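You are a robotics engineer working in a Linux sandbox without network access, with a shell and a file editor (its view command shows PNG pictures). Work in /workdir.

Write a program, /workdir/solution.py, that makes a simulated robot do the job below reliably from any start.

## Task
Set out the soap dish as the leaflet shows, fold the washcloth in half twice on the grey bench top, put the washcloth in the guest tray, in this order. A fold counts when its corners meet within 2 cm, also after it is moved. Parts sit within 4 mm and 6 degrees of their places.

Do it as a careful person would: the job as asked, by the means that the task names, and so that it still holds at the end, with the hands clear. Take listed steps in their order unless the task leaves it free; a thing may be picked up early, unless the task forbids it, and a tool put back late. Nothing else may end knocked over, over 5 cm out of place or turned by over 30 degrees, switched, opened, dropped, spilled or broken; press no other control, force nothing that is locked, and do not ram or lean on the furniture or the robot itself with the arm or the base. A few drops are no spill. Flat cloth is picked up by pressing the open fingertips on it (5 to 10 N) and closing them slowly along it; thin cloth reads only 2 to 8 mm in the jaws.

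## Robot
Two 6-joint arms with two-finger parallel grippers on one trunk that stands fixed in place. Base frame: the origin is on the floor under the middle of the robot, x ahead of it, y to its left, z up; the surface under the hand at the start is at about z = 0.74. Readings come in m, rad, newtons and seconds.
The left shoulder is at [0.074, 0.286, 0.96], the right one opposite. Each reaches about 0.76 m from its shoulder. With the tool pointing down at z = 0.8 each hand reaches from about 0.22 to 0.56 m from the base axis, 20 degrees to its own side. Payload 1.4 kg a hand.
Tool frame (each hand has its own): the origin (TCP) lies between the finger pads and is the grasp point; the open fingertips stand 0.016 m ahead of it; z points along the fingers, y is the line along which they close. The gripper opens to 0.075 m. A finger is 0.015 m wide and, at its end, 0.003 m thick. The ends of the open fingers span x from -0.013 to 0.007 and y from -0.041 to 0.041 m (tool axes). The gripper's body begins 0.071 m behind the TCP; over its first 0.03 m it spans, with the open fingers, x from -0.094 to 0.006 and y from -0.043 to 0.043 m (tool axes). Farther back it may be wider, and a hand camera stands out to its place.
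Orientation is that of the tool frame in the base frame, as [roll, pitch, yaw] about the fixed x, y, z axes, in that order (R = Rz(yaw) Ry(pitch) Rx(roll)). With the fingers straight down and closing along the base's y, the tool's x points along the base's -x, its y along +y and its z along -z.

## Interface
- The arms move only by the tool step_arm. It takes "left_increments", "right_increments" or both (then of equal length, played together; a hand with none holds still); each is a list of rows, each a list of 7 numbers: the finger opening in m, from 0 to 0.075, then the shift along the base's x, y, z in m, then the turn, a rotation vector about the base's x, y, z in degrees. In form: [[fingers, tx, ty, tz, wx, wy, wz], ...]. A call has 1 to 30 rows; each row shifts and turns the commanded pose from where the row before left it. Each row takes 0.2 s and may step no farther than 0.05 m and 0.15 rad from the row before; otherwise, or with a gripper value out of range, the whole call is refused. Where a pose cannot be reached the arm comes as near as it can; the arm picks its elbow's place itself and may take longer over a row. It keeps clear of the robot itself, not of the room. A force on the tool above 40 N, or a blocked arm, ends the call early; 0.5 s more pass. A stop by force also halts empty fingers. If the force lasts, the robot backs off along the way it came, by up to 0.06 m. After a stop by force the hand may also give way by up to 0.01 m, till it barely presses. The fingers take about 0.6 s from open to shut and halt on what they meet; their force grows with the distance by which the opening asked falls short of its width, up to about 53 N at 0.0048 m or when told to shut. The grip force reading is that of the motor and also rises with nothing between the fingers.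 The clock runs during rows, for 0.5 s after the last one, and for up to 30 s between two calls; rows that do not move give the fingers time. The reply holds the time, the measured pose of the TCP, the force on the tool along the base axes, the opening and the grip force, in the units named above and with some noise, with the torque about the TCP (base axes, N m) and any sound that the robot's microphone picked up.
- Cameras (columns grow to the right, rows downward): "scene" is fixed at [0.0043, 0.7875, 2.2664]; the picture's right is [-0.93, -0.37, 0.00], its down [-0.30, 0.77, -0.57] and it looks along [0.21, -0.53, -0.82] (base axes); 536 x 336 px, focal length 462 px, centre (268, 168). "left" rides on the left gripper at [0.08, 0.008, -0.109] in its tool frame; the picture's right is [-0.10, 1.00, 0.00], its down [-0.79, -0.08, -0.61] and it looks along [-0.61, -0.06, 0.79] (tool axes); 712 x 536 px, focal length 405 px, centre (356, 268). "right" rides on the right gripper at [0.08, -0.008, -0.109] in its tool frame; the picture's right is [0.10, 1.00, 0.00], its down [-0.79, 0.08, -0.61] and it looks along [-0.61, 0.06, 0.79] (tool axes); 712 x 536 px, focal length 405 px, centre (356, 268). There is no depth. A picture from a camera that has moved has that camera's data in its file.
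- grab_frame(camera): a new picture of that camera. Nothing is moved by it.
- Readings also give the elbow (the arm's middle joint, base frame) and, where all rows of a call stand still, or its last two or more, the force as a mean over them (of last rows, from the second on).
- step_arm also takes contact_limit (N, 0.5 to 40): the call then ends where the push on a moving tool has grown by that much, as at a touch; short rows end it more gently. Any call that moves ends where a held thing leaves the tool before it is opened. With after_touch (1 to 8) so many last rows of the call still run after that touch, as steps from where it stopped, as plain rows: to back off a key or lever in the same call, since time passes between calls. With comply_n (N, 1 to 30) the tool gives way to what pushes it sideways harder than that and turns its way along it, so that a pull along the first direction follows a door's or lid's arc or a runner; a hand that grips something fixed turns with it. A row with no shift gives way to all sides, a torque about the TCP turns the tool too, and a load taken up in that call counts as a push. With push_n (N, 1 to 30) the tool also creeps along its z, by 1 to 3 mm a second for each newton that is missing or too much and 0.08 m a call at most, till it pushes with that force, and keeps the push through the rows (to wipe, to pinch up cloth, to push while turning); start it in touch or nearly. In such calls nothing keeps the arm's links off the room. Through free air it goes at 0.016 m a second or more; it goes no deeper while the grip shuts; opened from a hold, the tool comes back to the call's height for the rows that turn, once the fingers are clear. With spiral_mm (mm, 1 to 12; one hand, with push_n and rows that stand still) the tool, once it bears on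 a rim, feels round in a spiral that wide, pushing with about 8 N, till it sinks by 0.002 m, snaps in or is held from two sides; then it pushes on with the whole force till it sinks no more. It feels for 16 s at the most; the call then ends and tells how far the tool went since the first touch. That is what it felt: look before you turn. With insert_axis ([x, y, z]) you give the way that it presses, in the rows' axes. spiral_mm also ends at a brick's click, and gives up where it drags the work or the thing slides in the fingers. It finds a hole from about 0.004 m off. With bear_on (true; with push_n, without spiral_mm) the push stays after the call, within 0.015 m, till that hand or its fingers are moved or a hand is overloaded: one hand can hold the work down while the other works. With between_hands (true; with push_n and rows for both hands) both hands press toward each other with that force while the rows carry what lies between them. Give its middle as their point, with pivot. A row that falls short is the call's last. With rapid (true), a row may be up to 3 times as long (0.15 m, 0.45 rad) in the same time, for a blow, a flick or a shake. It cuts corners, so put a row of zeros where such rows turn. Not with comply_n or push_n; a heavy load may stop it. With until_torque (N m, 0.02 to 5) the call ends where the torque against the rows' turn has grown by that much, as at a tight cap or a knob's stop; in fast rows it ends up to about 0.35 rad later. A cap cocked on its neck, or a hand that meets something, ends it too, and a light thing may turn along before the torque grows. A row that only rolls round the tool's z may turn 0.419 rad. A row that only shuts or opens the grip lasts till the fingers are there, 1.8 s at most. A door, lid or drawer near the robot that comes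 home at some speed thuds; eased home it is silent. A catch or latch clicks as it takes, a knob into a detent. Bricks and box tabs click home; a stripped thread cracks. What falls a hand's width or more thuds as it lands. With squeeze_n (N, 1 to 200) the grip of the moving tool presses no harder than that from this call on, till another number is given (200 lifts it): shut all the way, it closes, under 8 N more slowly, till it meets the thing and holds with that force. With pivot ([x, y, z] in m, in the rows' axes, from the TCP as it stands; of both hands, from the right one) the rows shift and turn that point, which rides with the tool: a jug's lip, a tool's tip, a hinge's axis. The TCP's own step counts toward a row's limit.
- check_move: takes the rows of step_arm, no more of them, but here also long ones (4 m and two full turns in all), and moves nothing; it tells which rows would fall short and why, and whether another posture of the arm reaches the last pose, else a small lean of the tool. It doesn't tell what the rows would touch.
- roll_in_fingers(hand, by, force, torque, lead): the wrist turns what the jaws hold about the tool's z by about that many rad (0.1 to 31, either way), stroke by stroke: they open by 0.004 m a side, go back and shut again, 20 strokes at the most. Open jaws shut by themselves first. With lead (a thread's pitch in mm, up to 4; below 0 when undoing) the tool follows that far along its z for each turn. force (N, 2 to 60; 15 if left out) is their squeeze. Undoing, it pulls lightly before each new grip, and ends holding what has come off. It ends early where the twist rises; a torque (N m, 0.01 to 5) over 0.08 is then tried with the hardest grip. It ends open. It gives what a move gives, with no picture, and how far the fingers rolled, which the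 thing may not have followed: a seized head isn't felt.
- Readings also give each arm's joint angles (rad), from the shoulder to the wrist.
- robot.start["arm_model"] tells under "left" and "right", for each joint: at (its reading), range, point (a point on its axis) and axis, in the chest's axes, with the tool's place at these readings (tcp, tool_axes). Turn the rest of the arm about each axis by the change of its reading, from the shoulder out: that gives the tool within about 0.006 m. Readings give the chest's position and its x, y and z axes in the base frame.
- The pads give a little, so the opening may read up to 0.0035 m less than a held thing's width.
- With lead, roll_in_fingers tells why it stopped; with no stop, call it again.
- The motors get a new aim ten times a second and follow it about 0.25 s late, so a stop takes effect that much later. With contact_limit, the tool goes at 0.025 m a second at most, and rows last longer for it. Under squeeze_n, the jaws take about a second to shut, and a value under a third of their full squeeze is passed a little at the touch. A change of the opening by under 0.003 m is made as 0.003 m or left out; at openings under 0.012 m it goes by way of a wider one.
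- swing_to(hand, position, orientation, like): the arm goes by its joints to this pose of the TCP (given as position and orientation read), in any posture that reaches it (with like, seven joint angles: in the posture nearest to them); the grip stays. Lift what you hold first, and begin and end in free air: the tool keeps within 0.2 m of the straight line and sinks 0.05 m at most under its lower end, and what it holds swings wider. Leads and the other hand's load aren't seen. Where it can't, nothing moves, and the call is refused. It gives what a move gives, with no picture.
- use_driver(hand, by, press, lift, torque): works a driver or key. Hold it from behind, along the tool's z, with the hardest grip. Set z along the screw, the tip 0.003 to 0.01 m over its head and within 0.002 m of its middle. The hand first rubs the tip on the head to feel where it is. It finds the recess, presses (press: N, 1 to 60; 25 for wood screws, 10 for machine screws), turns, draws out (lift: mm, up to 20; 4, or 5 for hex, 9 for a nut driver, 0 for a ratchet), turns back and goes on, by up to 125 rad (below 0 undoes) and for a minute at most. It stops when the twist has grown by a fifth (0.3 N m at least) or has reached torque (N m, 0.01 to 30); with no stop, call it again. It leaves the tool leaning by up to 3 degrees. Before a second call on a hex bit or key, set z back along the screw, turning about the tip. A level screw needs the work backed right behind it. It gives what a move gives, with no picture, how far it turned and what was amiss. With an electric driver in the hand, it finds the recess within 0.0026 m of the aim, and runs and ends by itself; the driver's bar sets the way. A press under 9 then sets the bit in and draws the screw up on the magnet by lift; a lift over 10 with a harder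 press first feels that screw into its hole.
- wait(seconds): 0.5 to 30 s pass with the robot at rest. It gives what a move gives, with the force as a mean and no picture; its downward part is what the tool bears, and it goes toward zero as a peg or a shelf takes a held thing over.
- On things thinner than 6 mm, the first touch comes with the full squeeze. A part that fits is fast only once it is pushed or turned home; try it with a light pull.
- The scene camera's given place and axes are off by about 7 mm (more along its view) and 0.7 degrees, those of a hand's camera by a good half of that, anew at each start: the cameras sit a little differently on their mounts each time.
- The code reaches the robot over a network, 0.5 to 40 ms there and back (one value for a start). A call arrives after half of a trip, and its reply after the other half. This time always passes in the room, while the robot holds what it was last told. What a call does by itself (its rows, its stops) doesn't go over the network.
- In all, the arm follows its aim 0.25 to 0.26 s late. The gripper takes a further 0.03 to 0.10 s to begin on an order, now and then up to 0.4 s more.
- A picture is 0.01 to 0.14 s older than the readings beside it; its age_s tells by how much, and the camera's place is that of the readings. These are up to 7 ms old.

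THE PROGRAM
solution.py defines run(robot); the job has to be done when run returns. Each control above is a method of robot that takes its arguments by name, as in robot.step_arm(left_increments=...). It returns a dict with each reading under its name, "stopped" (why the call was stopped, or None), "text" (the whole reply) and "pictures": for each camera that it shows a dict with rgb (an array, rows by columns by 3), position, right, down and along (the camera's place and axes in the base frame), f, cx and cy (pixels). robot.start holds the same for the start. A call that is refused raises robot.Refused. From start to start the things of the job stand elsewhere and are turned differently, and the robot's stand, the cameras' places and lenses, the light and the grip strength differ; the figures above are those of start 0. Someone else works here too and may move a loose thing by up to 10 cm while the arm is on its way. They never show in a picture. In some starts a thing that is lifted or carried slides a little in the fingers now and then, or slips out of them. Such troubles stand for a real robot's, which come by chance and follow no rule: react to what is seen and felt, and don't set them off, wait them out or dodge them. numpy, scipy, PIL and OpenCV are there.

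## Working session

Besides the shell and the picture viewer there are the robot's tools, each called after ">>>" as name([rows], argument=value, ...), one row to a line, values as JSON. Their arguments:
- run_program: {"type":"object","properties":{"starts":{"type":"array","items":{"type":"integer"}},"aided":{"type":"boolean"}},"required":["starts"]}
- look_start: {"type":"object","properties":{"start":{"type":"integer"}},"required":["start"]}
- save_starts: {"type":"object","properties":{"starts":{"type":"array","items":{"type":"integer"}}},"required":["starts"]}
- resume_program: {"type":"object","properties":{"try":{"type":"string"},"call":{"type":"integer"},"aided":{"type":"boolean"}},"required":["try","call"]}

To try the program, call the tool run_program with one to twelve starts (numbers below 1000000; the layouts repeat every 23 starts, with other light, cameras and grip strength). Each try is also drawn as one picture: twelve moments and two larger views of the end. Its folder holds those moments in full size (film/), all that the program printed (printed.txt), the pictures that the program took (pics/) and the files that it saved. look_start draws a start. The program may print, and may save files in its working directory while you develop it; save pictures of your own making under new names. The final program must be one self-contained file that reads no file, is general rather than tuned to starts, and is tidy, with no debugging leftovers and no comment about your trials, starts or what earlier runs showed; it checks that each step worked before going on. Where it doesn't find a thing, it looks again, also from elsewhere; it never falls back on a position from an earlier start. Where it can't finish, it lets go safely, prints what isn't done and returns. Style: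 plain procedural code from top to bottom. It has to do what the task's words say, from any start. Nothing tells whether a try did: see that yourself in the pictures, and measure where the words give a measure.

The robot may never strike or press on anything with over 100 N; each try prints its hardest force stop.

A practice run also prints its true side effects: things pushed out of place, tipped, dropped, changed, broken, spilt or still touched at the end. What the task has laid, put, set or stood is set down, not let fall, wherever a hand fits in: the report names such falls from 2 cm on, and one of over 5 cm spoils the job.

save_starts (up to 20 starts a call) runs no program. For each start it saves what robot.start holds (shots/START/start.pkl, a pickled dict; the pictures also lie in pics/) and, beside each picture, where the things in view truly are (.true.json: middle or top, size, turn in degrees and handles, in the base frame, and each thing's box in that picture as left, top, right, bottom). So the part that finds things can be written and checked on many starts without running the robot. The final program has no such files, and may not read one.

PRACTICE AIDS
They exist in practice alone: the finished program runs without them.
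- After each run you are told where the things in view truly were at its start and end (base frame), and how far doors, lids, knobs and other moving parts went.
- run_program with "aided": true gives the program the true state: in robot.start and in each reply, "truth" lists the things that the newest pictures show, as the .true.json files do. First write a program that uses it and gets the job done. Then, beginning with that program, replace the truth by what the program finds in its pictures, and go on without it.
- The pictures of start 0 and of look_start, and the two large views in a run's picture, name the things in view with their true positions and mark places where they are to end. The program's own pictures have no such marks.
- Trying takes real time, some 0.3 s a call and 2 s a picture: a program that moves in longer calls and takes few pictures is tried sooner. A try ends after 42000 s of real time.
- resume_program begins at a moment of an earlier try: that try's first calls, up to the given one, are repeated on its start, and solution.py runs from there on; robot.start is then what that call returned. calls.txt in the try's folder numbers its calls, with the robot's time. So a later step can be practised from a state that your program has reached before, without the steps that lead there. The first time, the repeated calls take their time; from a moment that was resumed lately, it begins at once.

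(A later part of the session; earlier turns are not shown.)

>>> run_program(starts=[200,201,202,203,204,205,206,207,208,209])

```text
start 200: the program ran to its end; ended at 1474 s after 814 calls; force stops 0; side effects: none; picture: runs/047_start200/film.png
truly, at the start (base frame, m): guest tray middle [0.402, -0.207, 0.753], turned 176.0 degrees; soap dish middle [0.301, 0.261, 0.749], turned 16.0 degrees; slatted soap rest middle [0.525, 0.216, 0.751], turned 83.0 degrees; soap bar middle [0.485, 0.053, 0.753], turned 4.0 degrees; washcloth middle [0.359, 0.06, 0.758], its own corners [[0.391, 0.062, 0.743], [0.438, -0.037, 0.743], [0.217, 0.055, 0.746], [0.362, 0.204, 0.744]], 43% lying open; grey bench top top [0.535, -0.4, 0.74], turned -90.0 degrees; guest tray top [0.405, -0.168, 0.745], turned 176.0 degrees; long peg middle [0.455, -0.467, 0.783], turned -90.0 degrees
truly, at the end (base frame, m): guest tray middle [0.403, -0.207, 0.753], turned 176.0 degrees; soap dish middle [0.395, -0.307, 0.754], turned -5.0 degrees; slatted soap rest middle [0.395, -0.307, 0.76], turned -4.0 degrees; soap bar middle [0.393, -0.308, 0.784], turned -6.0 degrees; washcloth middle [0.395, -0.187, 0.76], its own corners [[0.44, -0.261, 0.748], [0.449, -0.247, 0.77], [0.449, -0.265, 0.761], [0.447, -0.267, 0.756]], 26% lying open; grey bench top top [0.535, -0.4, 0.74], turned -90.0 degrees; guest tray top [0.405, -0.168, 0.745], turned 176.0 degrees; long peg middle [0.455, -0.467, 0.783], turned -90.0 degrees; long peg middle [0.455, -0.515, 0.783], turned -90.0 degrees; peg deck middle [0.3, -0.595, 0.762], turned -90.0 degrees; long peg middle [0.455, -0.563, 0.783], turned -90.0 degrees; long peg middle [0.515, -0.491, 0.783], turned -90.0 degrees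; long peg block middle [0.485, -0.515, 0.75], turned -90.0 degrees; long peg middle [0.515, -0.539, 0.783], turned -90.0 degrees
The soap dish is set out, and the folded washcloth lies in the tray.

start 201: the program ran to its end; ended at 2674 s after 1387 calls; force stops 0; side effects: none; picture: runs/047_start201/film.png
truly, at the start (base frame, m): guest tray middle [0.492, -0.37, 0.753], turned -91.0 degrees; soap dish middle [0.441, 0.166, 0.749], turned -65.0 degrees; slatted soap rest middle [0.622, -0.036, 0.751], turned -60.0 degrees; soap bar middle [0.541, 0.142, 0.753], turned -120.0 degrees; washcloth middle [0.468, -0.07, 0.758], its own corners [[0.478, -0.071, 0.743], [0.556, -0.155, 0.743], [0.337, -0.07, 0.743], [0.469, 0.076, 0.744]], 41% lying open; grey bench top top [0.635, -0.5, 0.74], turned -90.0 degrees; guest tray top [0.453, -0.369, 0.745], turned -91.0 degrees; long peg middle [0.555, -0.567, 0.783], turned -90.0 degrees
truly, at the end (base frame, m): guest tray middle [0.484, -0.363, 0.753], turned -90.0 degrees; soap dish middle [0.583, -0.363, 0.754], turned -90.0 degrees; slatted soap rest middle [0.583, -0.364, 0.76], turned 91.0 degrees; soap bar middle [0.584, -0.363, 0.784], turned -88.0 degrees; washcloth middle [0.43, -0.364, 0.761], its own corners [[0.369, -0.425, 0.75], [0.369, -0.415, 0.748], [0.37, -0.421, 0.769], [0.356, -0.43, 0.758]], 26% lying open; grey bench top top [0.635, -0.5, 0.74], turned -90.0 degrees; guest tray top [0.445, -0.364, 0.745], turned -90.0 degrees; long peg middle [0.555, -0.567, 0.783], turned -90.0 degrees; peg deck middle [0.4, -0.695, 0.762], turned -90.0 degrees; long peg middle [0.555, -0.615, 0.783], turned -90.0 degrees
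The soap dish is set out, and the folded washcloth lies in the tray.

start 202: the program ran to its end; ended at 2842 s after 1358 calls; force stops 0; side effects: none; picture: runs/047_start202/film.png
truly, at the start (base frame, m): guest tray middle [0.538, -0.297, 0.753], turned 148.0 degrees; soap dish middle [0.536, 0.215, 0.749], turned -88.0 degrees; slatted soap rest middle [0.596, 0.084, 0.751], turned 80.0 degrees; soap bar middle [0.659, -0.051, 0.753], turned -34.0 degrees; washcloth middle [0.436, -0.006, 0.758], its own corners [[0.453, -0.005, 0.743], [0.516, -0.096, 0.743], [0.292, -0.023, 0.748], [0.467, 0.127, 0.744]], 46% lying open; grey bench top top [0.635, -0.45, 0.74], turned -90.0 degrees; guest tray top [0.558, -0.264, 0.745], turned 148.0 degrees
truly, at the end (base frame, m): guest tray middle [0.538, -0.297, 0.753], turned 148.0 degrees; soap dish middle [0.484, -0.382, 0.754], turned -32.0 degrees; slatted soap rest middle [0.483, -0.383, 0.76], turned -32.0 degrees; soap bar middle [0.482, -0.381, 0.784], turned -31.0 degrees; washcloth middle [0.434, 0.097, 0.756], its own corners [[0.516, 0.034, 0.749], [0.491, 0.06, 0.805], [0.475, 0.043, 0.743], [0.495, 0.045, 0.746]], 27% lying open; grey bench top top [0.635, -0.45, 0.74], turned -90.0 degrees; guest tray top [0.558, -0.264, 0.745], turned 148.0 degrees; long peg middle [0.555, -0.517, 0.783], turned -90.0 degrees; peg deck middle [0.4, -0.645, 0.762], turned -90.0 degrees; long peg middle [0.555, -0.565, 0.783], turned -90.0 degrees; long peg middle [0.555, -0.613, 0.783], turned -90.0 degrees; long peg middle [0.615, -0.541, 0.783], turned -90.0 degrees; long peg block middle [0.585, -0.565, 0.75], turned -90.0 degrees
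Not done: the washcloth isn't folded, nor in the tray.

start 203: the program ran to its end; ended at 2788 s after 1400 calls; force stops 0; side effects: none; picture: runs/047_start203/film.png
truly, at the start (base frame, m): guest tray middle [0.446, -0.273, 0.753], turned -77.0 degrees; soap dish middle [0.42, 0.285, 0.749], turned -155.0 degrees; slatted soap rest middle [0.573, 0.127, 0.751], turned -28.0 degrees; soap bar middle [0.591, -0.043, 0.753], turned -39.0 degrees; washcloth middle [0.409, 0.06, 0.758], its own corners [[0.441, 0.062, 0.743], [0.488, -0.037, 0.743], [0.267, 0.055, 0.746], [0.412, 0.203, 0.744]], 43% lying open; guest tray top [0.408, -0.282, 0.745], turned -77.0 degrees; long peg middle [0.505, -0.467, 0.783], turned -90.0 degrees; long peg middle [0.505, -0.515, 0.783], turned -90.0 degrees; long peg middle [0.565, -0.491, 0.783], turned -90.0 degrees; long peg block middle [0.535, -0.515, 0.75], turned -90.0 degrees; guest tray leaflet middle [0.755, -0.099, 0.873], turned -92.0 degrees; long peg middle [0.565, -0.539, 0.783], turned -90.0 degrees; peg deck middle [0.35, -0.595, 0.762], turned -90.0 degrees
truly, at the end (base frame, m): guest tray middle [0.446, -0.273, 0.753], turned -77.0 degrees; soap dish middle [0.543, -0.25, 0.754], turned -77.0 degrees; slatted soap rest middle [0.541, -0.251, 0.76], turned 103.0 degrees; soap bar middle [0.543, -0.25, 0.784], turned -79.0 degrees; washcloth middle [0.424, -0.261, 0.761], its own corners [[0.365, -0.324, 0.748], [0.349, -0.325, 0.748], [0.353, -0.322, 0.762], [0.356, -0.282, 0.782]], 25% lying open; guest tray top [0.408, -0.282, 0.745], turned -77.0 degrees; peg deck middle [0.35, -0.595, 0.762], turned -90.0 degrees; long peg middle [0.505, -0.515, 0.783], turned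 -90.0 degrees; long peg middle [0.505, -0.563, 0.783], turned -90.0 degrees; long peg block middle [0.535, -0.515, 0.75], turned -90.0 degrees
Not done: the washcloth doesn't lie neatly folded in the tray.

start 204: the program ran to its end; ended at 2195 s after 1036 calls; force stops 0; side effects: none; picture: runs/047_start204/film.png
truly, at the start (base frame, m): guest tray middle [0.46, -0.26, 0.753], turned 97.0 degrees; soap dish middle [0.532, 0.089, 0.749], turned 16.0 degrees; slatted soap rest middle [0.552, -0.031, 0.751], turned -6.0 degrees; soap bar middle [0.342, 0.22, 0.753], turned 156.0 degrees; washcloth middle [0.353, -0.015, 0.758], its own corners [[0.371, -0.018, 0.743], [0.431, -0.115, 0.743], [0.242, -0.006, 0.744], [0.361, 0.119, 0.744]], 39% lying open; grey bench top top [0.535, -0.45, 0.74], turned -90.0 degrees; guest tray top [0.498, -0.255, 0.745], turned 97.0 degrees
truly, at the end (base frame, m): guest tray middle [0.476, -0.281, 0.753], turned 99.0 degrees; soap dish middle [0.378, -0.297, 0.754], turned -81.0 degrees; slatted soap rest middle [0.377, -0.297, 0.76], turned -81.0 degrees; soap bar middle [0.376, -0.297, 0.784], turned -82.0 degrees; washcloth middle [0.509, -0.271, 0.757], its own corners [[0.455, -0.352, 0.753], [0.459, -0.354, 0.762], [0.47, -0.339, 0.769], [0.46, -0.347, 0.748]], 27% lying open; grey bench top top [0.535, -0.45, 0.74], turned -90.0 degrees; guest tray top [0.515, -0.275, 0.745], turned 99.0 degrees; long peg middle [0.455, -0.517, 0.783], turned -90.0 degrees; long peg middle [0.455, -0.565, 0.783], turned -90.0 degrees; peg deck middle [0.3, -0.645, 0.762], turned -90.0 degrees; long peg middle [0.515, -0.541, 0.783], turned -90.0 degrees; long peg middle [0.455, -0.613, 0.783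], turned -90.0 degrees; long peg block middle [0.485, -0.565, 0.75], turned -90.0 degrees; long peg middle [0.515, -0.589, 0.783], turned -90.0 degrees
The soap dish is set out, and the folded washcloth lies in the tray.

start 205: the program ran to its end; ended at 1570 s after 776 calls; force stops 0; side effects: none; picture: runs/047_start205/film.png
truly, at the start (base frame, m): guest tray middle [0.487, -0.231, 0.753], turned -13.0 degrees; soap dish middle [0.393, 0.255, 0.749], turned -161.0 degrees; slatted soap rest middle [0.643, 0.202, 0.751], turned -3.0 degrees; soap bar middle [0.602, 0.095, 0.753], turned 141.0 degrees; washcloth middle [0.394, 0.045, 0.759], its own corners [[0.406, 0.038, 0.743], [0.474, -0.045, 0.743], [0.26, 0.045, 0.743], [0.411, 0.185, 0.744]], 40% lying open; grey bench top top [0.585, -0.4, 0.74], turned -90.0 degrees; guest tray top [0.478, -0.269, 0.745], turned -13.0 degrees; long peg middle [0.505, -0.467, 0.783], turned -90.0 degrees
truly, at the end (base frame, m): guest tray middle [0.485, -0.231, 0.753], turned -13.0 degrees; soap dish middle [0.508, -0.134, 0.754], turned -13.0 degrees; slatted soap rest middle [0.505, -0.133, 0.76], turned 166.0 degrees; soap bar middle [0.507, -0.134, 0.784], turned -13.0 degrees; washcloth middle [0.467, -0.29, 0.756], its own corners [[0.509, -0.374, 0.763], [0.518, -0.375, 0.753], [0.511, -0.37, 0.748], [0.514, -0.359, 0.765]], 27% lying open; grey bench top top [0.585, -0.4, 0.74], turned -90.0 degrees; guest tray top [0.477, -0.27, 0.745], turned -13.0 degrees; long peg middle [0.505, -0.467, 0.783], turned -90.0 degrees; peg deck middle [0.35, -0.595, 0.762], turned -90.0 degrees; long peg middle [0.505, -0.515, 0.783], turned -90.0 degrees; long peg middle [0.505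, -0.563, 0.783], turned -90.0 degrees; long peg middle [0.565, -0.491, 0.783], turned -90.0 degrees; long peg block middle [0.535, -0.515, 0.75], turned -90.0 degrees; long peg middle [0.565, -0.539, 0.783], turned -90.0 degrees
The soap dish is set out, and the folded washcloth lies in the tray.

start 206: the program ran to its end; ended at 1161 s after 627 calls; force stops 0; side effects: none; picture: runs/047_start206/film.png
truly, at the start (base frame, m): guest tray middle [0.526, -0.193, 0.753], turned 94.0 degrees; soap dish middle [0.627, 0.335, 0.749], turned -98.0 degrees; slatted soap rest middle [0.564, 0.102, 0.751], turned 123.0 degrees; soap bar middle [0.319, 0.311, 0.753], turned -102.0 degrees; washcloth middle [0.409, 0.11, 0.758], its own corners [[0.441, 0.112, 0.743], [0.488, 0.013, 0.743], [0.267, 0.105, 0.746], [0.412, 0.253, 0.744]], 43% lying open; grey bench top top [0.585, -0.35, 0.74], turned -90.0 degrees; guest tray top [0.565, -0.19, 0.745], turned 94.0 degrees
truly, at the end (base frame, m): guest tray middle [0.525, -0.192, 0.753], turned 94.0 degrees; soap dish middle [0.424, -0.198, 0.754], turned -86.0 degrees; slatted soap rest middle [0.425, -0.198, 0.76], turned 93.0 degrees; soap bar middle [0.425, -0.197, 0.784], turned 94.0 degrees; washcloth middle [0.545, -0.186, 0.757], its own corners [[0.481, -0.257, 0.762], [0.483, -0.259, 0.754], [0.488, -0.255, 0.748], [0.495, -0.252, 0.77]], 27% lying open; grey bench top top [0.585, -0.35, 0.74], turned -90.0 degrees; guest tray top [0.564, -0.189, 0.745], turned 94.0 degrees; peg deck middle [0.35, -0.545, 0.762], turned -90.0 degrees; long peg middle [0.505, -0.417, 0.783], turned -90.0 degrees; long peg middle [0.505, -0.465, 0.783], turned -90.0 degrees; long peg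 middle [0.505, -0.513, 0.783], turned -90.0 degrees; long peg middle [0.565, -0.441, 0.783], turned -90.0 degrees; long peg block middle [0.535, -0.465, 0.75], turned -90.0 degrees; long peg middle [0.565, -0.489, 0.783], turned -90.0 degrees; amber bottle middle [0.297, -0.76, 0.785], turned -90.0 degrees
The soap dish is set out, and the folded washcloth lies in the tray.

start 207: the program ran to its end; ended at 994 s after 536 calls; force stops 0; side effects: none; picture: runs/047_start207/film.png
truly, at the start (base frame, m): guest tray middle [0.485, -0.297, 0.753], turned -57.0 degrees; soap dish middle [0.413, 0.224, 0.749], turned -151.0 degrees; slatted soap rest middle [0.559, -0.079, 0.751], turned -10.0 degrees; soap bar middle [0.637, 0.025, 0.753], turned 18.0 degrees; washcloth middle [0.409, 0.01, 0.758], its own corners [[0.441, 0.012, 0.743], [0.488, -0.087, 0.743], [0.267, 0.005, 0.746], [0.412, 0.153, 0.744]], 43% lying open; grey bench top top [0.585, -0.45, 0.74], turned -90.0 degrees; guest tray top [0.453, -0.319, 0.745], turned -57.0 degrees; long peg middle [0.505, -0.517, 0.783], turned -90.0 degrees; long peg middle [0.505, -0.565, 0.783], turned -90.0 degrees; long peg middle [0.565, -0.541, 0.783], turned -90.0 degrees; long peg block middle [0.535, -0.565, 0.75], turned -90.0 degrees
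truly, at the end (base frame, m): guest tray middle [0.485, -0.298, 0.753], turned -57.0 degrees; soap dish middle [0.57, -0.243, 0.754], turned -57.0 degrees; slatted soap rest middle [0.569, -0.244, 0.76], turned 124.0 degrees; soap bar middle [0.568, -0.243, 0.784], turned 124.0 degrees; washcloth middle [0.437, -0.32, 0.757], its own corners [[0.416, -0.415, 0.763], [0.414, -0.413, 0.754], [0.416, -0.405, 0.748], [0.427, -0.404, 0.771]], 27% lying open; grey bench top top [0.585, -0.45, 0.74], turned -90.0 degrees; guest tray top [0.452, -0.319, 0.745], turned -57.0 degrees; long peg middle [0.505, -0.517, 0.783], turned -90.0 degrees; peg deck middle [0.35, -0.645, 0.762], turned -90.0 degrees; long peg middle [0.505, -0.565, 0.783], turned -90.0 degrees; long peg middle [0.505, -0.613, 0.783], turned -90.0 degrees; long peg middle [0.565, -0.541, 0.783], turned -90.0 degrees; long peg block middle [0.535, -0.565, 0.75], turned -90.0 degrees; long peg middle [0.565, -0.589, 0.783], turned -90.0 degrees
The soap dish is set out, and the folded washcloth lies in the tray.

start 208: the program ran to its end; ended at 1924 s after 924 calls; force stops 0; side effects: none; picture: runs/047_start208/film.png
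truly, at the start (base frame, m): guest tray middle [0.504, -0.363, 0.753], turned 90.0 degrees; soap dish middle [0.483, 0.172, 0.749], turned -166.0 degrees; slatted soap rest middle [0.633, 0.049, 0.751], turned -159.0 degrees; soap bar middle [0.607, -0.176, 0.753], turned -124.0 degrees; washcloth middle [0.459, -0.04, 0.758], its own corners [[0.491, -0.038, 0.743], [0.538, -0.137, 0.743], [0.317, -0.045, 0.746], [0.462, 0.103, 0.744]], 43% lying open; grey bench top top [0.635, -0.5, 0.74], turned -90.0 degrees; guest tray top [0.543, -0.363, 0.745], turned 90.0 degrees; long peg middle [0.555, -0.567, 0.783], turned -90.0 degrees; long peg middle [0.555, -0.615, 0.783], turned -90.0 degrees; long peg middle [0.615, -0.591, 0.783], turned -90.0 degrees
truly, at the end (base frame, m): guest tray middle [0.504, -0.363, 0.753], turned 90.0 degrees; soap dish middle [0.405, -0.364, 0.754], turned -90.0 degrees; slatted soap rest middle [0.402, -0.362, 0.76], turned 90.0 degrees; soap bar middle [0.403, -0.362, 0.784], turned 91.0 degrees; washcloth middle [0.524, -0.361, 0.757], its own corners [[0.466, -0.422, 0.767], [0.464, -0.427, 0.748], [0.452, -0.426, 0.753], [0.456, -0.427, 0.76]], 27% lying open; grey bench top top [0.635, -0.5, 0.74], turned -90.0 degrees; guest tray top [0.543, -0.363, 0.745], turned 90.0 degrees; long peg middle [0.555, -0.567, 0.783], turned -90.0 degrees; peg deck middle [0.4, -0.695, 0.762], turned -90.0 degrees; long peg middle [0.555, -0.615, 0.783], turned -90.0 degrees
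The soap dish is set out, and the folded washcloth lies in the tray.

start 209: the program ran to its end; ended at 2547 s after 1297 calls; force stops 0; side effects: none; picture: runs/047_start209/film.png
truly, at the start (base frame, m): guest tray middle [0.524, -0.28, 0.753], turned -116.0 degrees; soap dish middle [0.332, 0.191, 0.749], turned 78.0 degrees; slatted soap rest middle [0.609, -0.006, 0.751], turned 148.0 degrees; soap bar middle [0.545, 0.12, 0.753], turned -90.0 degrees; washcloth middle [0.459, 0.01, 0.758], its own corners [[0.491, 0.012, 0.743], [0.538, -0.087, 0.743], [0.317, 0.005, 0.746], [0.462, 0.153, 0.744]], 43% lying open; grey bench top top [0.635, -0.45, 0.74], turned -90.0 degrees; guest tray top [0.489, -0.263, 0.745], turned -116.0 degrees; long peg middle [0.555, -0.517, 0.783], turned -90.0 degrees; long peg middle [0.555, -0.565, 0.783], turned -90.0 degrees
truly, at the end (base frame, m): guest tray middle [0.524, -0.28, 0.753], turned -116.0 degrees; soap dish middle [0.614, -0.322, 0.754], turned 64.0 degrees; slatted soap rest middle [0.614, -0.321, 0.76], turned -115.0 degrees; soap bar middle [0.615, -0.323, 0.784], turned 63.0 degrees; washcloth middle [0.485, -0.259, 0.757], its own corners [[0.519, -0.352, 0.754], [0.523, -0.343, 0.748], [0.518, -0.332, 0.767], [0.516, -0.348, 0.76]], 27% lying open; grey bench top top [0.635, -0.45, 0.74], turned -90.0 degrees; guest tray top [0.489, -0.263, 0.745], turned -116.0 degrees; long peg middle [0.555, -0.517, 0.783], turned -90.0 degrees; peg deck middle [0.4, -0.645, 0.762], turned -90.0 degrees; long peg middle [0.555, -0.565, 0.783], turned -90.0 degrees; long peg middle [0.555, -0.613, 0.783], turned -90.0 degrees; long peg middle [0.615, -0.541, 0.783], turned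 -90.0 degrees
The soap dish is set out, and the folded washcloth lies in the tray.
```

```bash
cd /workdir; cmp solution.py solution_047.py.bak && echo same; cat > /tmp/m.py <<'EOF'
import numpy as np
from scipy.spatial.distance import pdist
E={200:([.403,-.207,176],[.395,-.307,-5],[.395,-.307,-4],[.393,-.308,-6],[[0.44,-0.261,0.748],[0.449,-0.247,0.77],[0.449,-0.265,0.761],[0.447,-0.267,0.756]],[.402,-.207]),
201:([.484,-.363,-90],[.583,-.363,-90],[.583,-.364,91],[.584,-.363,-88],[[0.369,-0.425,0.75],[0.369,-0.415,0.748],[0.37,-0.421,0.769],[0.356,-0.43,0.758]],[.492,-.37]),
202:([.538,-.297,148],[.484,-.382,-32],[.483,-.383,-32],[.482,-.381,-31],[[0.516,0.034,0.749],[0.491,0.06,0.805],[0.475,0.043,0.743],[0.495,0.045,0.746]],[.538,-.297]),
203:([.446,-.273,-77],[.543,-.25,-77],[.541,-.251,103],[.543,-.25,-79],[[0.365,-0.324,0.748],[0.349,-0.325,0.748],[0.353,-0.322,0.762],[0.356,-0.282,0.782]],[.446,-.273]),
204:([.476,-.281,99],[.378,-.297,-81],[.377,-.297,-81],[.376,-.297,-82],[[0.455,-0.352,0.753],[0.459,-0.354,0.762],[0.47,-0.339,0.769],[0.46,-0.347,0.748]],[.46,-.26]),
205:([.485,-.231,-13],[.508,-.134,-13],[.505,-.133,166],[.507,-.134,-13],[[0.509,-0.374,0.763],[0.518,-0.375,0.753],[0.511,-0.37,0.748],[0.514,-0.359,0.765]],[.487,-.231]),
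206:([.525,-.192,94],[.424,-.198,-86],[.425,-.198,93],[.425,-.197,94],[[0.481,-0.257,0.762],[0.483,-0.259,0.754],[0.488,-0.255,0.748],[0.495,-0.252,0.77]],[.526,-.193]),
207:([.485,-.298,-57],[.57,-.243,-57],[.569,-.244,124],[.568,-.243,124],[[0.416,-0.415,0.763],[0.414,-0.413,0.754],[0.416,-0.405,0.748],[0.427,-0.404,0.771]],[.485,-.297]),
208:([.504,-.363,90],[.405,-.364,-90],[.402,-.362,90],[.403,-.362,91],[[0.466,-0.422,0.767],[0.464,-0.427,0.748],[0.452,-0.426,0.753],[0.456,-0.427,0.76]],[.504,-.363]),
209:([.524,-.28,-116],[.614,-.322,64],[.614,-.321,-115],[.615,-.323,63],[[0.519,-0.352,0.754],[0.523,-0.343,0.748],[0.518,-0.332,0.767],[0.516,-0.348,0.76]],[.524,-.28])}
import sys; sys.path.insert(0,'/workdir'); import solution as S
for s,(t,d,r,p,c,t0) in E.items():
    a=np.radians(t[2]); seat=np.array(t[:2])+S.POCKET_Y*np.array([-np.sin(a),np.cos(a)]); c=np.array(c)*1000
    print(s,'xy %.1f 3d %.1f'%(pdist(c[:,:2]).max(),pdist(c).max()),'parts',[(round(float(np.linalg.norm(np.array(q[:2])-seat)*1000),1),int((q[2]-t[2]+90)%180-90)) for q in (d,r,p)],'tray moved',round(np.linalg.norm(np.array(t[:2])-t0)*1000))
EOF
python3 /tmp/m.py; for s in 200 202 203; do ls runs/047_start$s; done; head -5 runs/047_start202/calls.txt; ls -la --time-style=full-iso runs/047_start*/film.png
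```

```text
same
200 xy 20.1 3d 27.6 parts [(1.1, -1), (1.1, 0), (3.3, -2)] tray moved 1
201 xy 19.8 3d 22.2 parts [(1.0, 0), (1.4, 1), (0.0, 2)] tray moved 11
202 xy 42.0 3d 66.6 parts [(1.0, 0), (2.3, 0), (3.1, 1)] tray moved 0
203 xy 43.6 3d 55.3 parts [(0.7, 0), (2.5, 0), (0.7, -2)] tray moved 0
204 xy 19.8 3d 25.5 parts [(0.8, 0), (0.4, 0), (1.3, -1)] tray moved 26
205 xy 16.5 3d 20.5 parts [(0.7, 0), (2.6, -1), (0.7, 0)] tray moved 2
206 xy 14.9 3d 23.3 parts [(1.6, 0), (1.0, -1), (2.0, 0)] tray moved 1
207 xy 15.8 3d 25.5 parts [(1.3, 0), (0.5, 1), (1.0, 1)] tray moved 1
208 xy 14.6 3d 20.2 parts [(1.4, 0), (2.2, 0), (1.4, 1)] tray moved 0
209 xy 20.0 3d 23.9 parts [(1.8, 0), (2.8, 1), (1.4, -1)] tray moved 0
calls.txt
film
film.png
pics
printed.txt
solution.py
calls.txt
film
film.png
pics
printed.txt
solution.py
calls.txt
film
film.png
pics
printed.txt
solution.py
1 3.8 s step_arm
2 8.8 s step_arm
3 9.5 s step_arm
4 9.6 s grab_frame
5 13.2 s step_arm
-rw-r--r-- 1 agent agent 1429176 1970-01-01 00:00:00.000000000 +0000 runs/047_start200/film.png
-rw-r--r-- 1 agent agent 1392819 1970-01-01 00:00:00.000000000 +0000 runs/047_start201/film.png
-rw-r--r-- 1 agent agent 1367835 1970-01-01 00:00:00.000000000 +0000 runs/047_start202/film.png
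-rw-r--r-- 1 agent agent 1357798 1970-01-01 00:00:00.000000000 +0000 runs/047_start203/film.png
-rw-r--r-- 1 agent agent 1476816 1970-01-01 00:00:00.000000000 +0000 runs/047_start204/film.png
-rw-r--r-- 1 agent agent 1337139 1970-01-01 00:00:00.000000000 +0000 runs/047_start205/film.png
-rw-r--r-- 1 agent agent 1474094 1970-01-01 00:00:00.000000000 +0000 runs/047_start206/film.png
-rw-r--r-- 1 agent agent 1343294 1970-01-01 00:00:00.000000000 +0000 runs/047_start207/film.png
-rw-r--r-- 1 agent agent 1391891 1970-01-01 00:00:00.000000000 +0000 runs/047_start208/film.png
-rw-r--r-- 1 agent agent 1511724 1970-01-01 00:00:00.000000000 +0000 runs/047_start209/film.png
```

View /workdir/runs/047_start202/film.png

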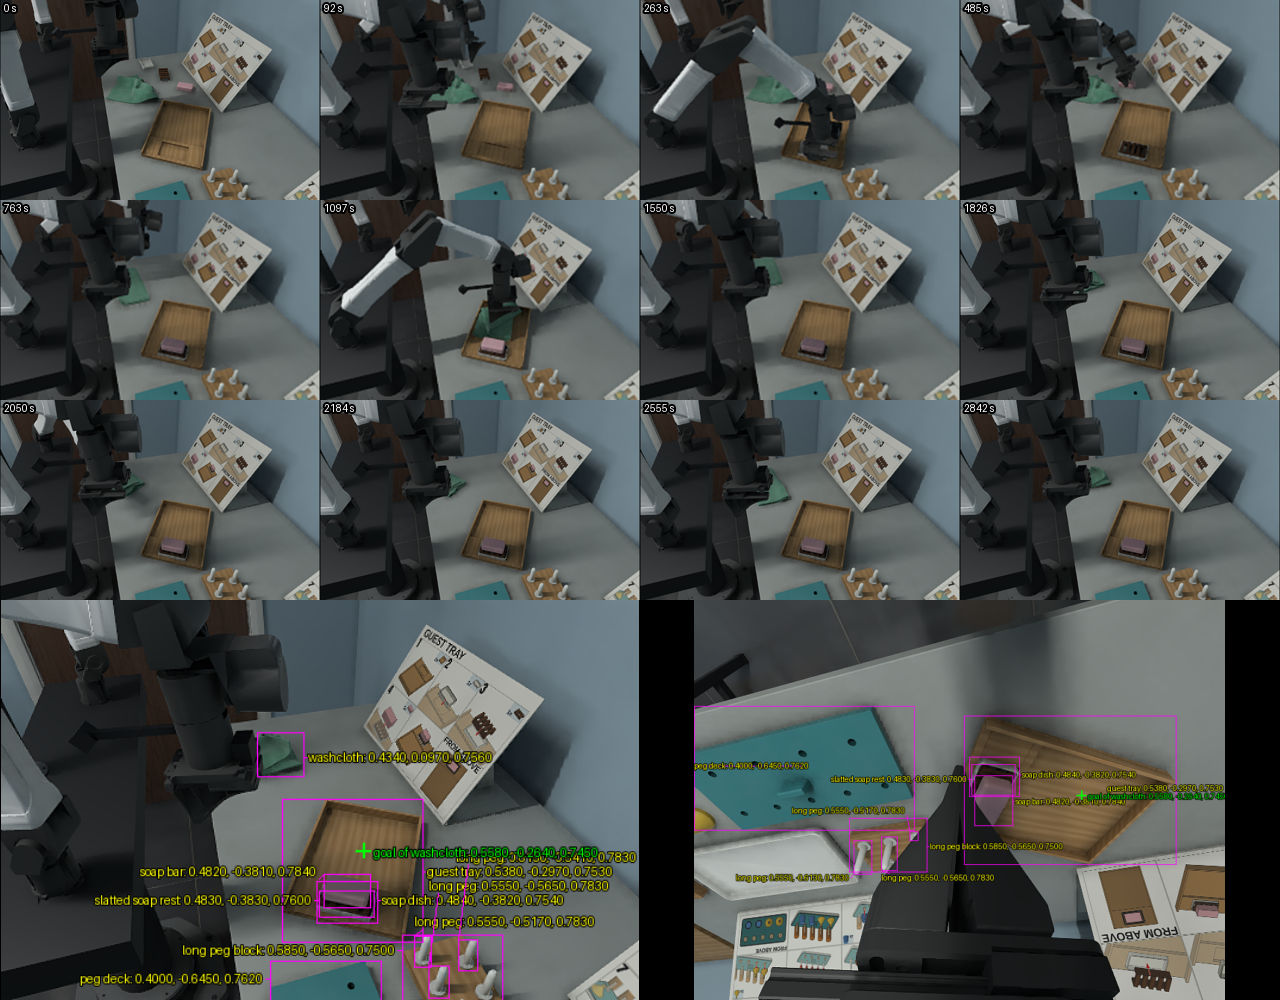

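View /workdir/runs/047_start203/film.png

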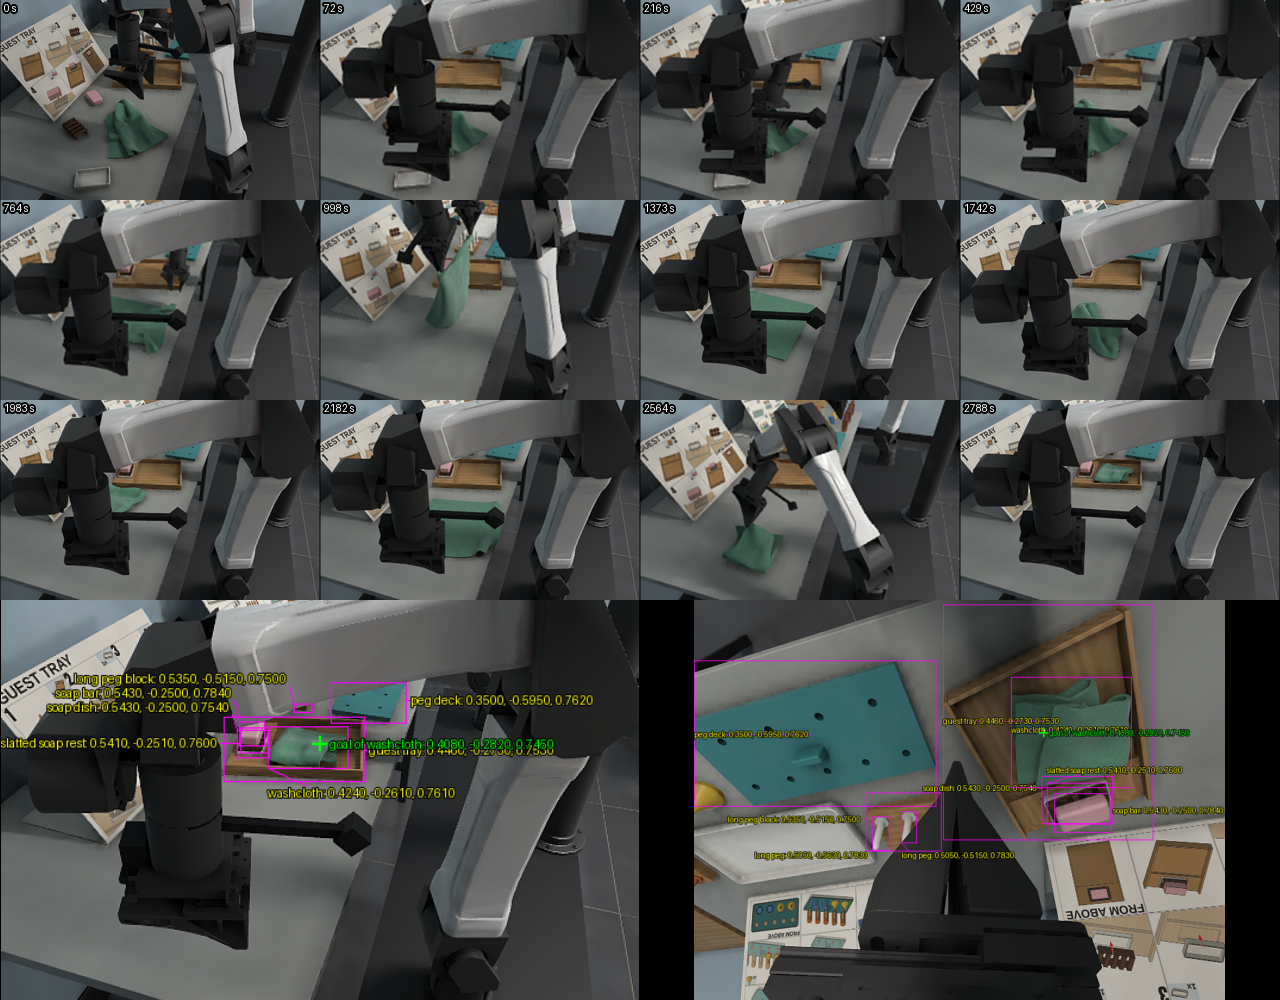

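View /workdir/runs/047_start204/film.png

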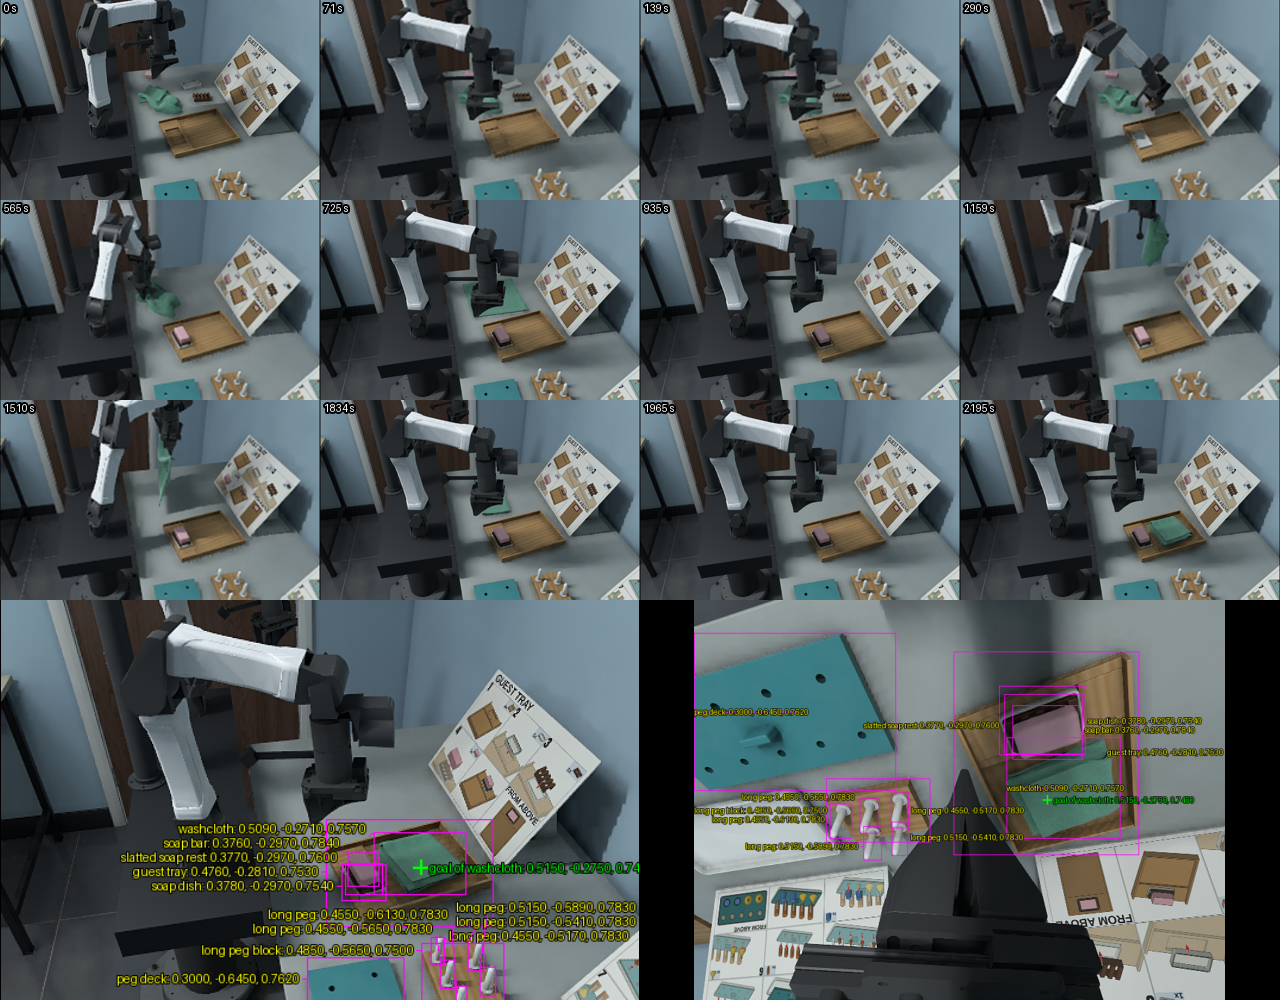

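```bash
cd /workdir; cmp solution.py runs/047_start200/solution.py && echo "solution.py is the tested file"; for d in runs/047_*; do echo $d $(cat $d/printed.txt) "| other notes:" $(grep -ciE "slip|thud|left the|stop" $d/calls.txt); done; awk '{$1="";$2="";$3="";print}' runs/047_*/calls.txt | sort | uniq -c
```

```text
solution.py is the tested file
runs/047_start200 The soap dish is set out, and the folded washcloth lies in the tray. | other notes: 0
runs/047_start201 The soap dish is set out, and the folded washcloth lies in the tray. | other notes: 0
runs/047_start202 Not done: the washcloth isn't folded, nor in the tray. | other notes: 0
runs/047_start203 Not done: the washcloth doesn't lie neatly folded in the tray. | other notes: 0
runs/047_start204 The soap dish is set out, and the folded washcloth lies in the tray. | other notes: 0
runs/047_start205 The soap dish is set out, and the folded washcloth lies in the tray. | other notes: 0
runs/047_start206 The soap dish is set out, and the folded washcloth lies in the tray. | other notes: 0
runs/047_start207 The soap dish is set out, and the folded washcloth lies in the tray. | other notes: 0
runs/047_start208 The soap dish is set out, and the folded washcloth lies in the tray. | other notes: 0
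runs/047_start209 The soap dish is set out, and the folded washcloth lies in the tray. | other notes: 0
   1798    grab_frame
   8357    step_arm
```

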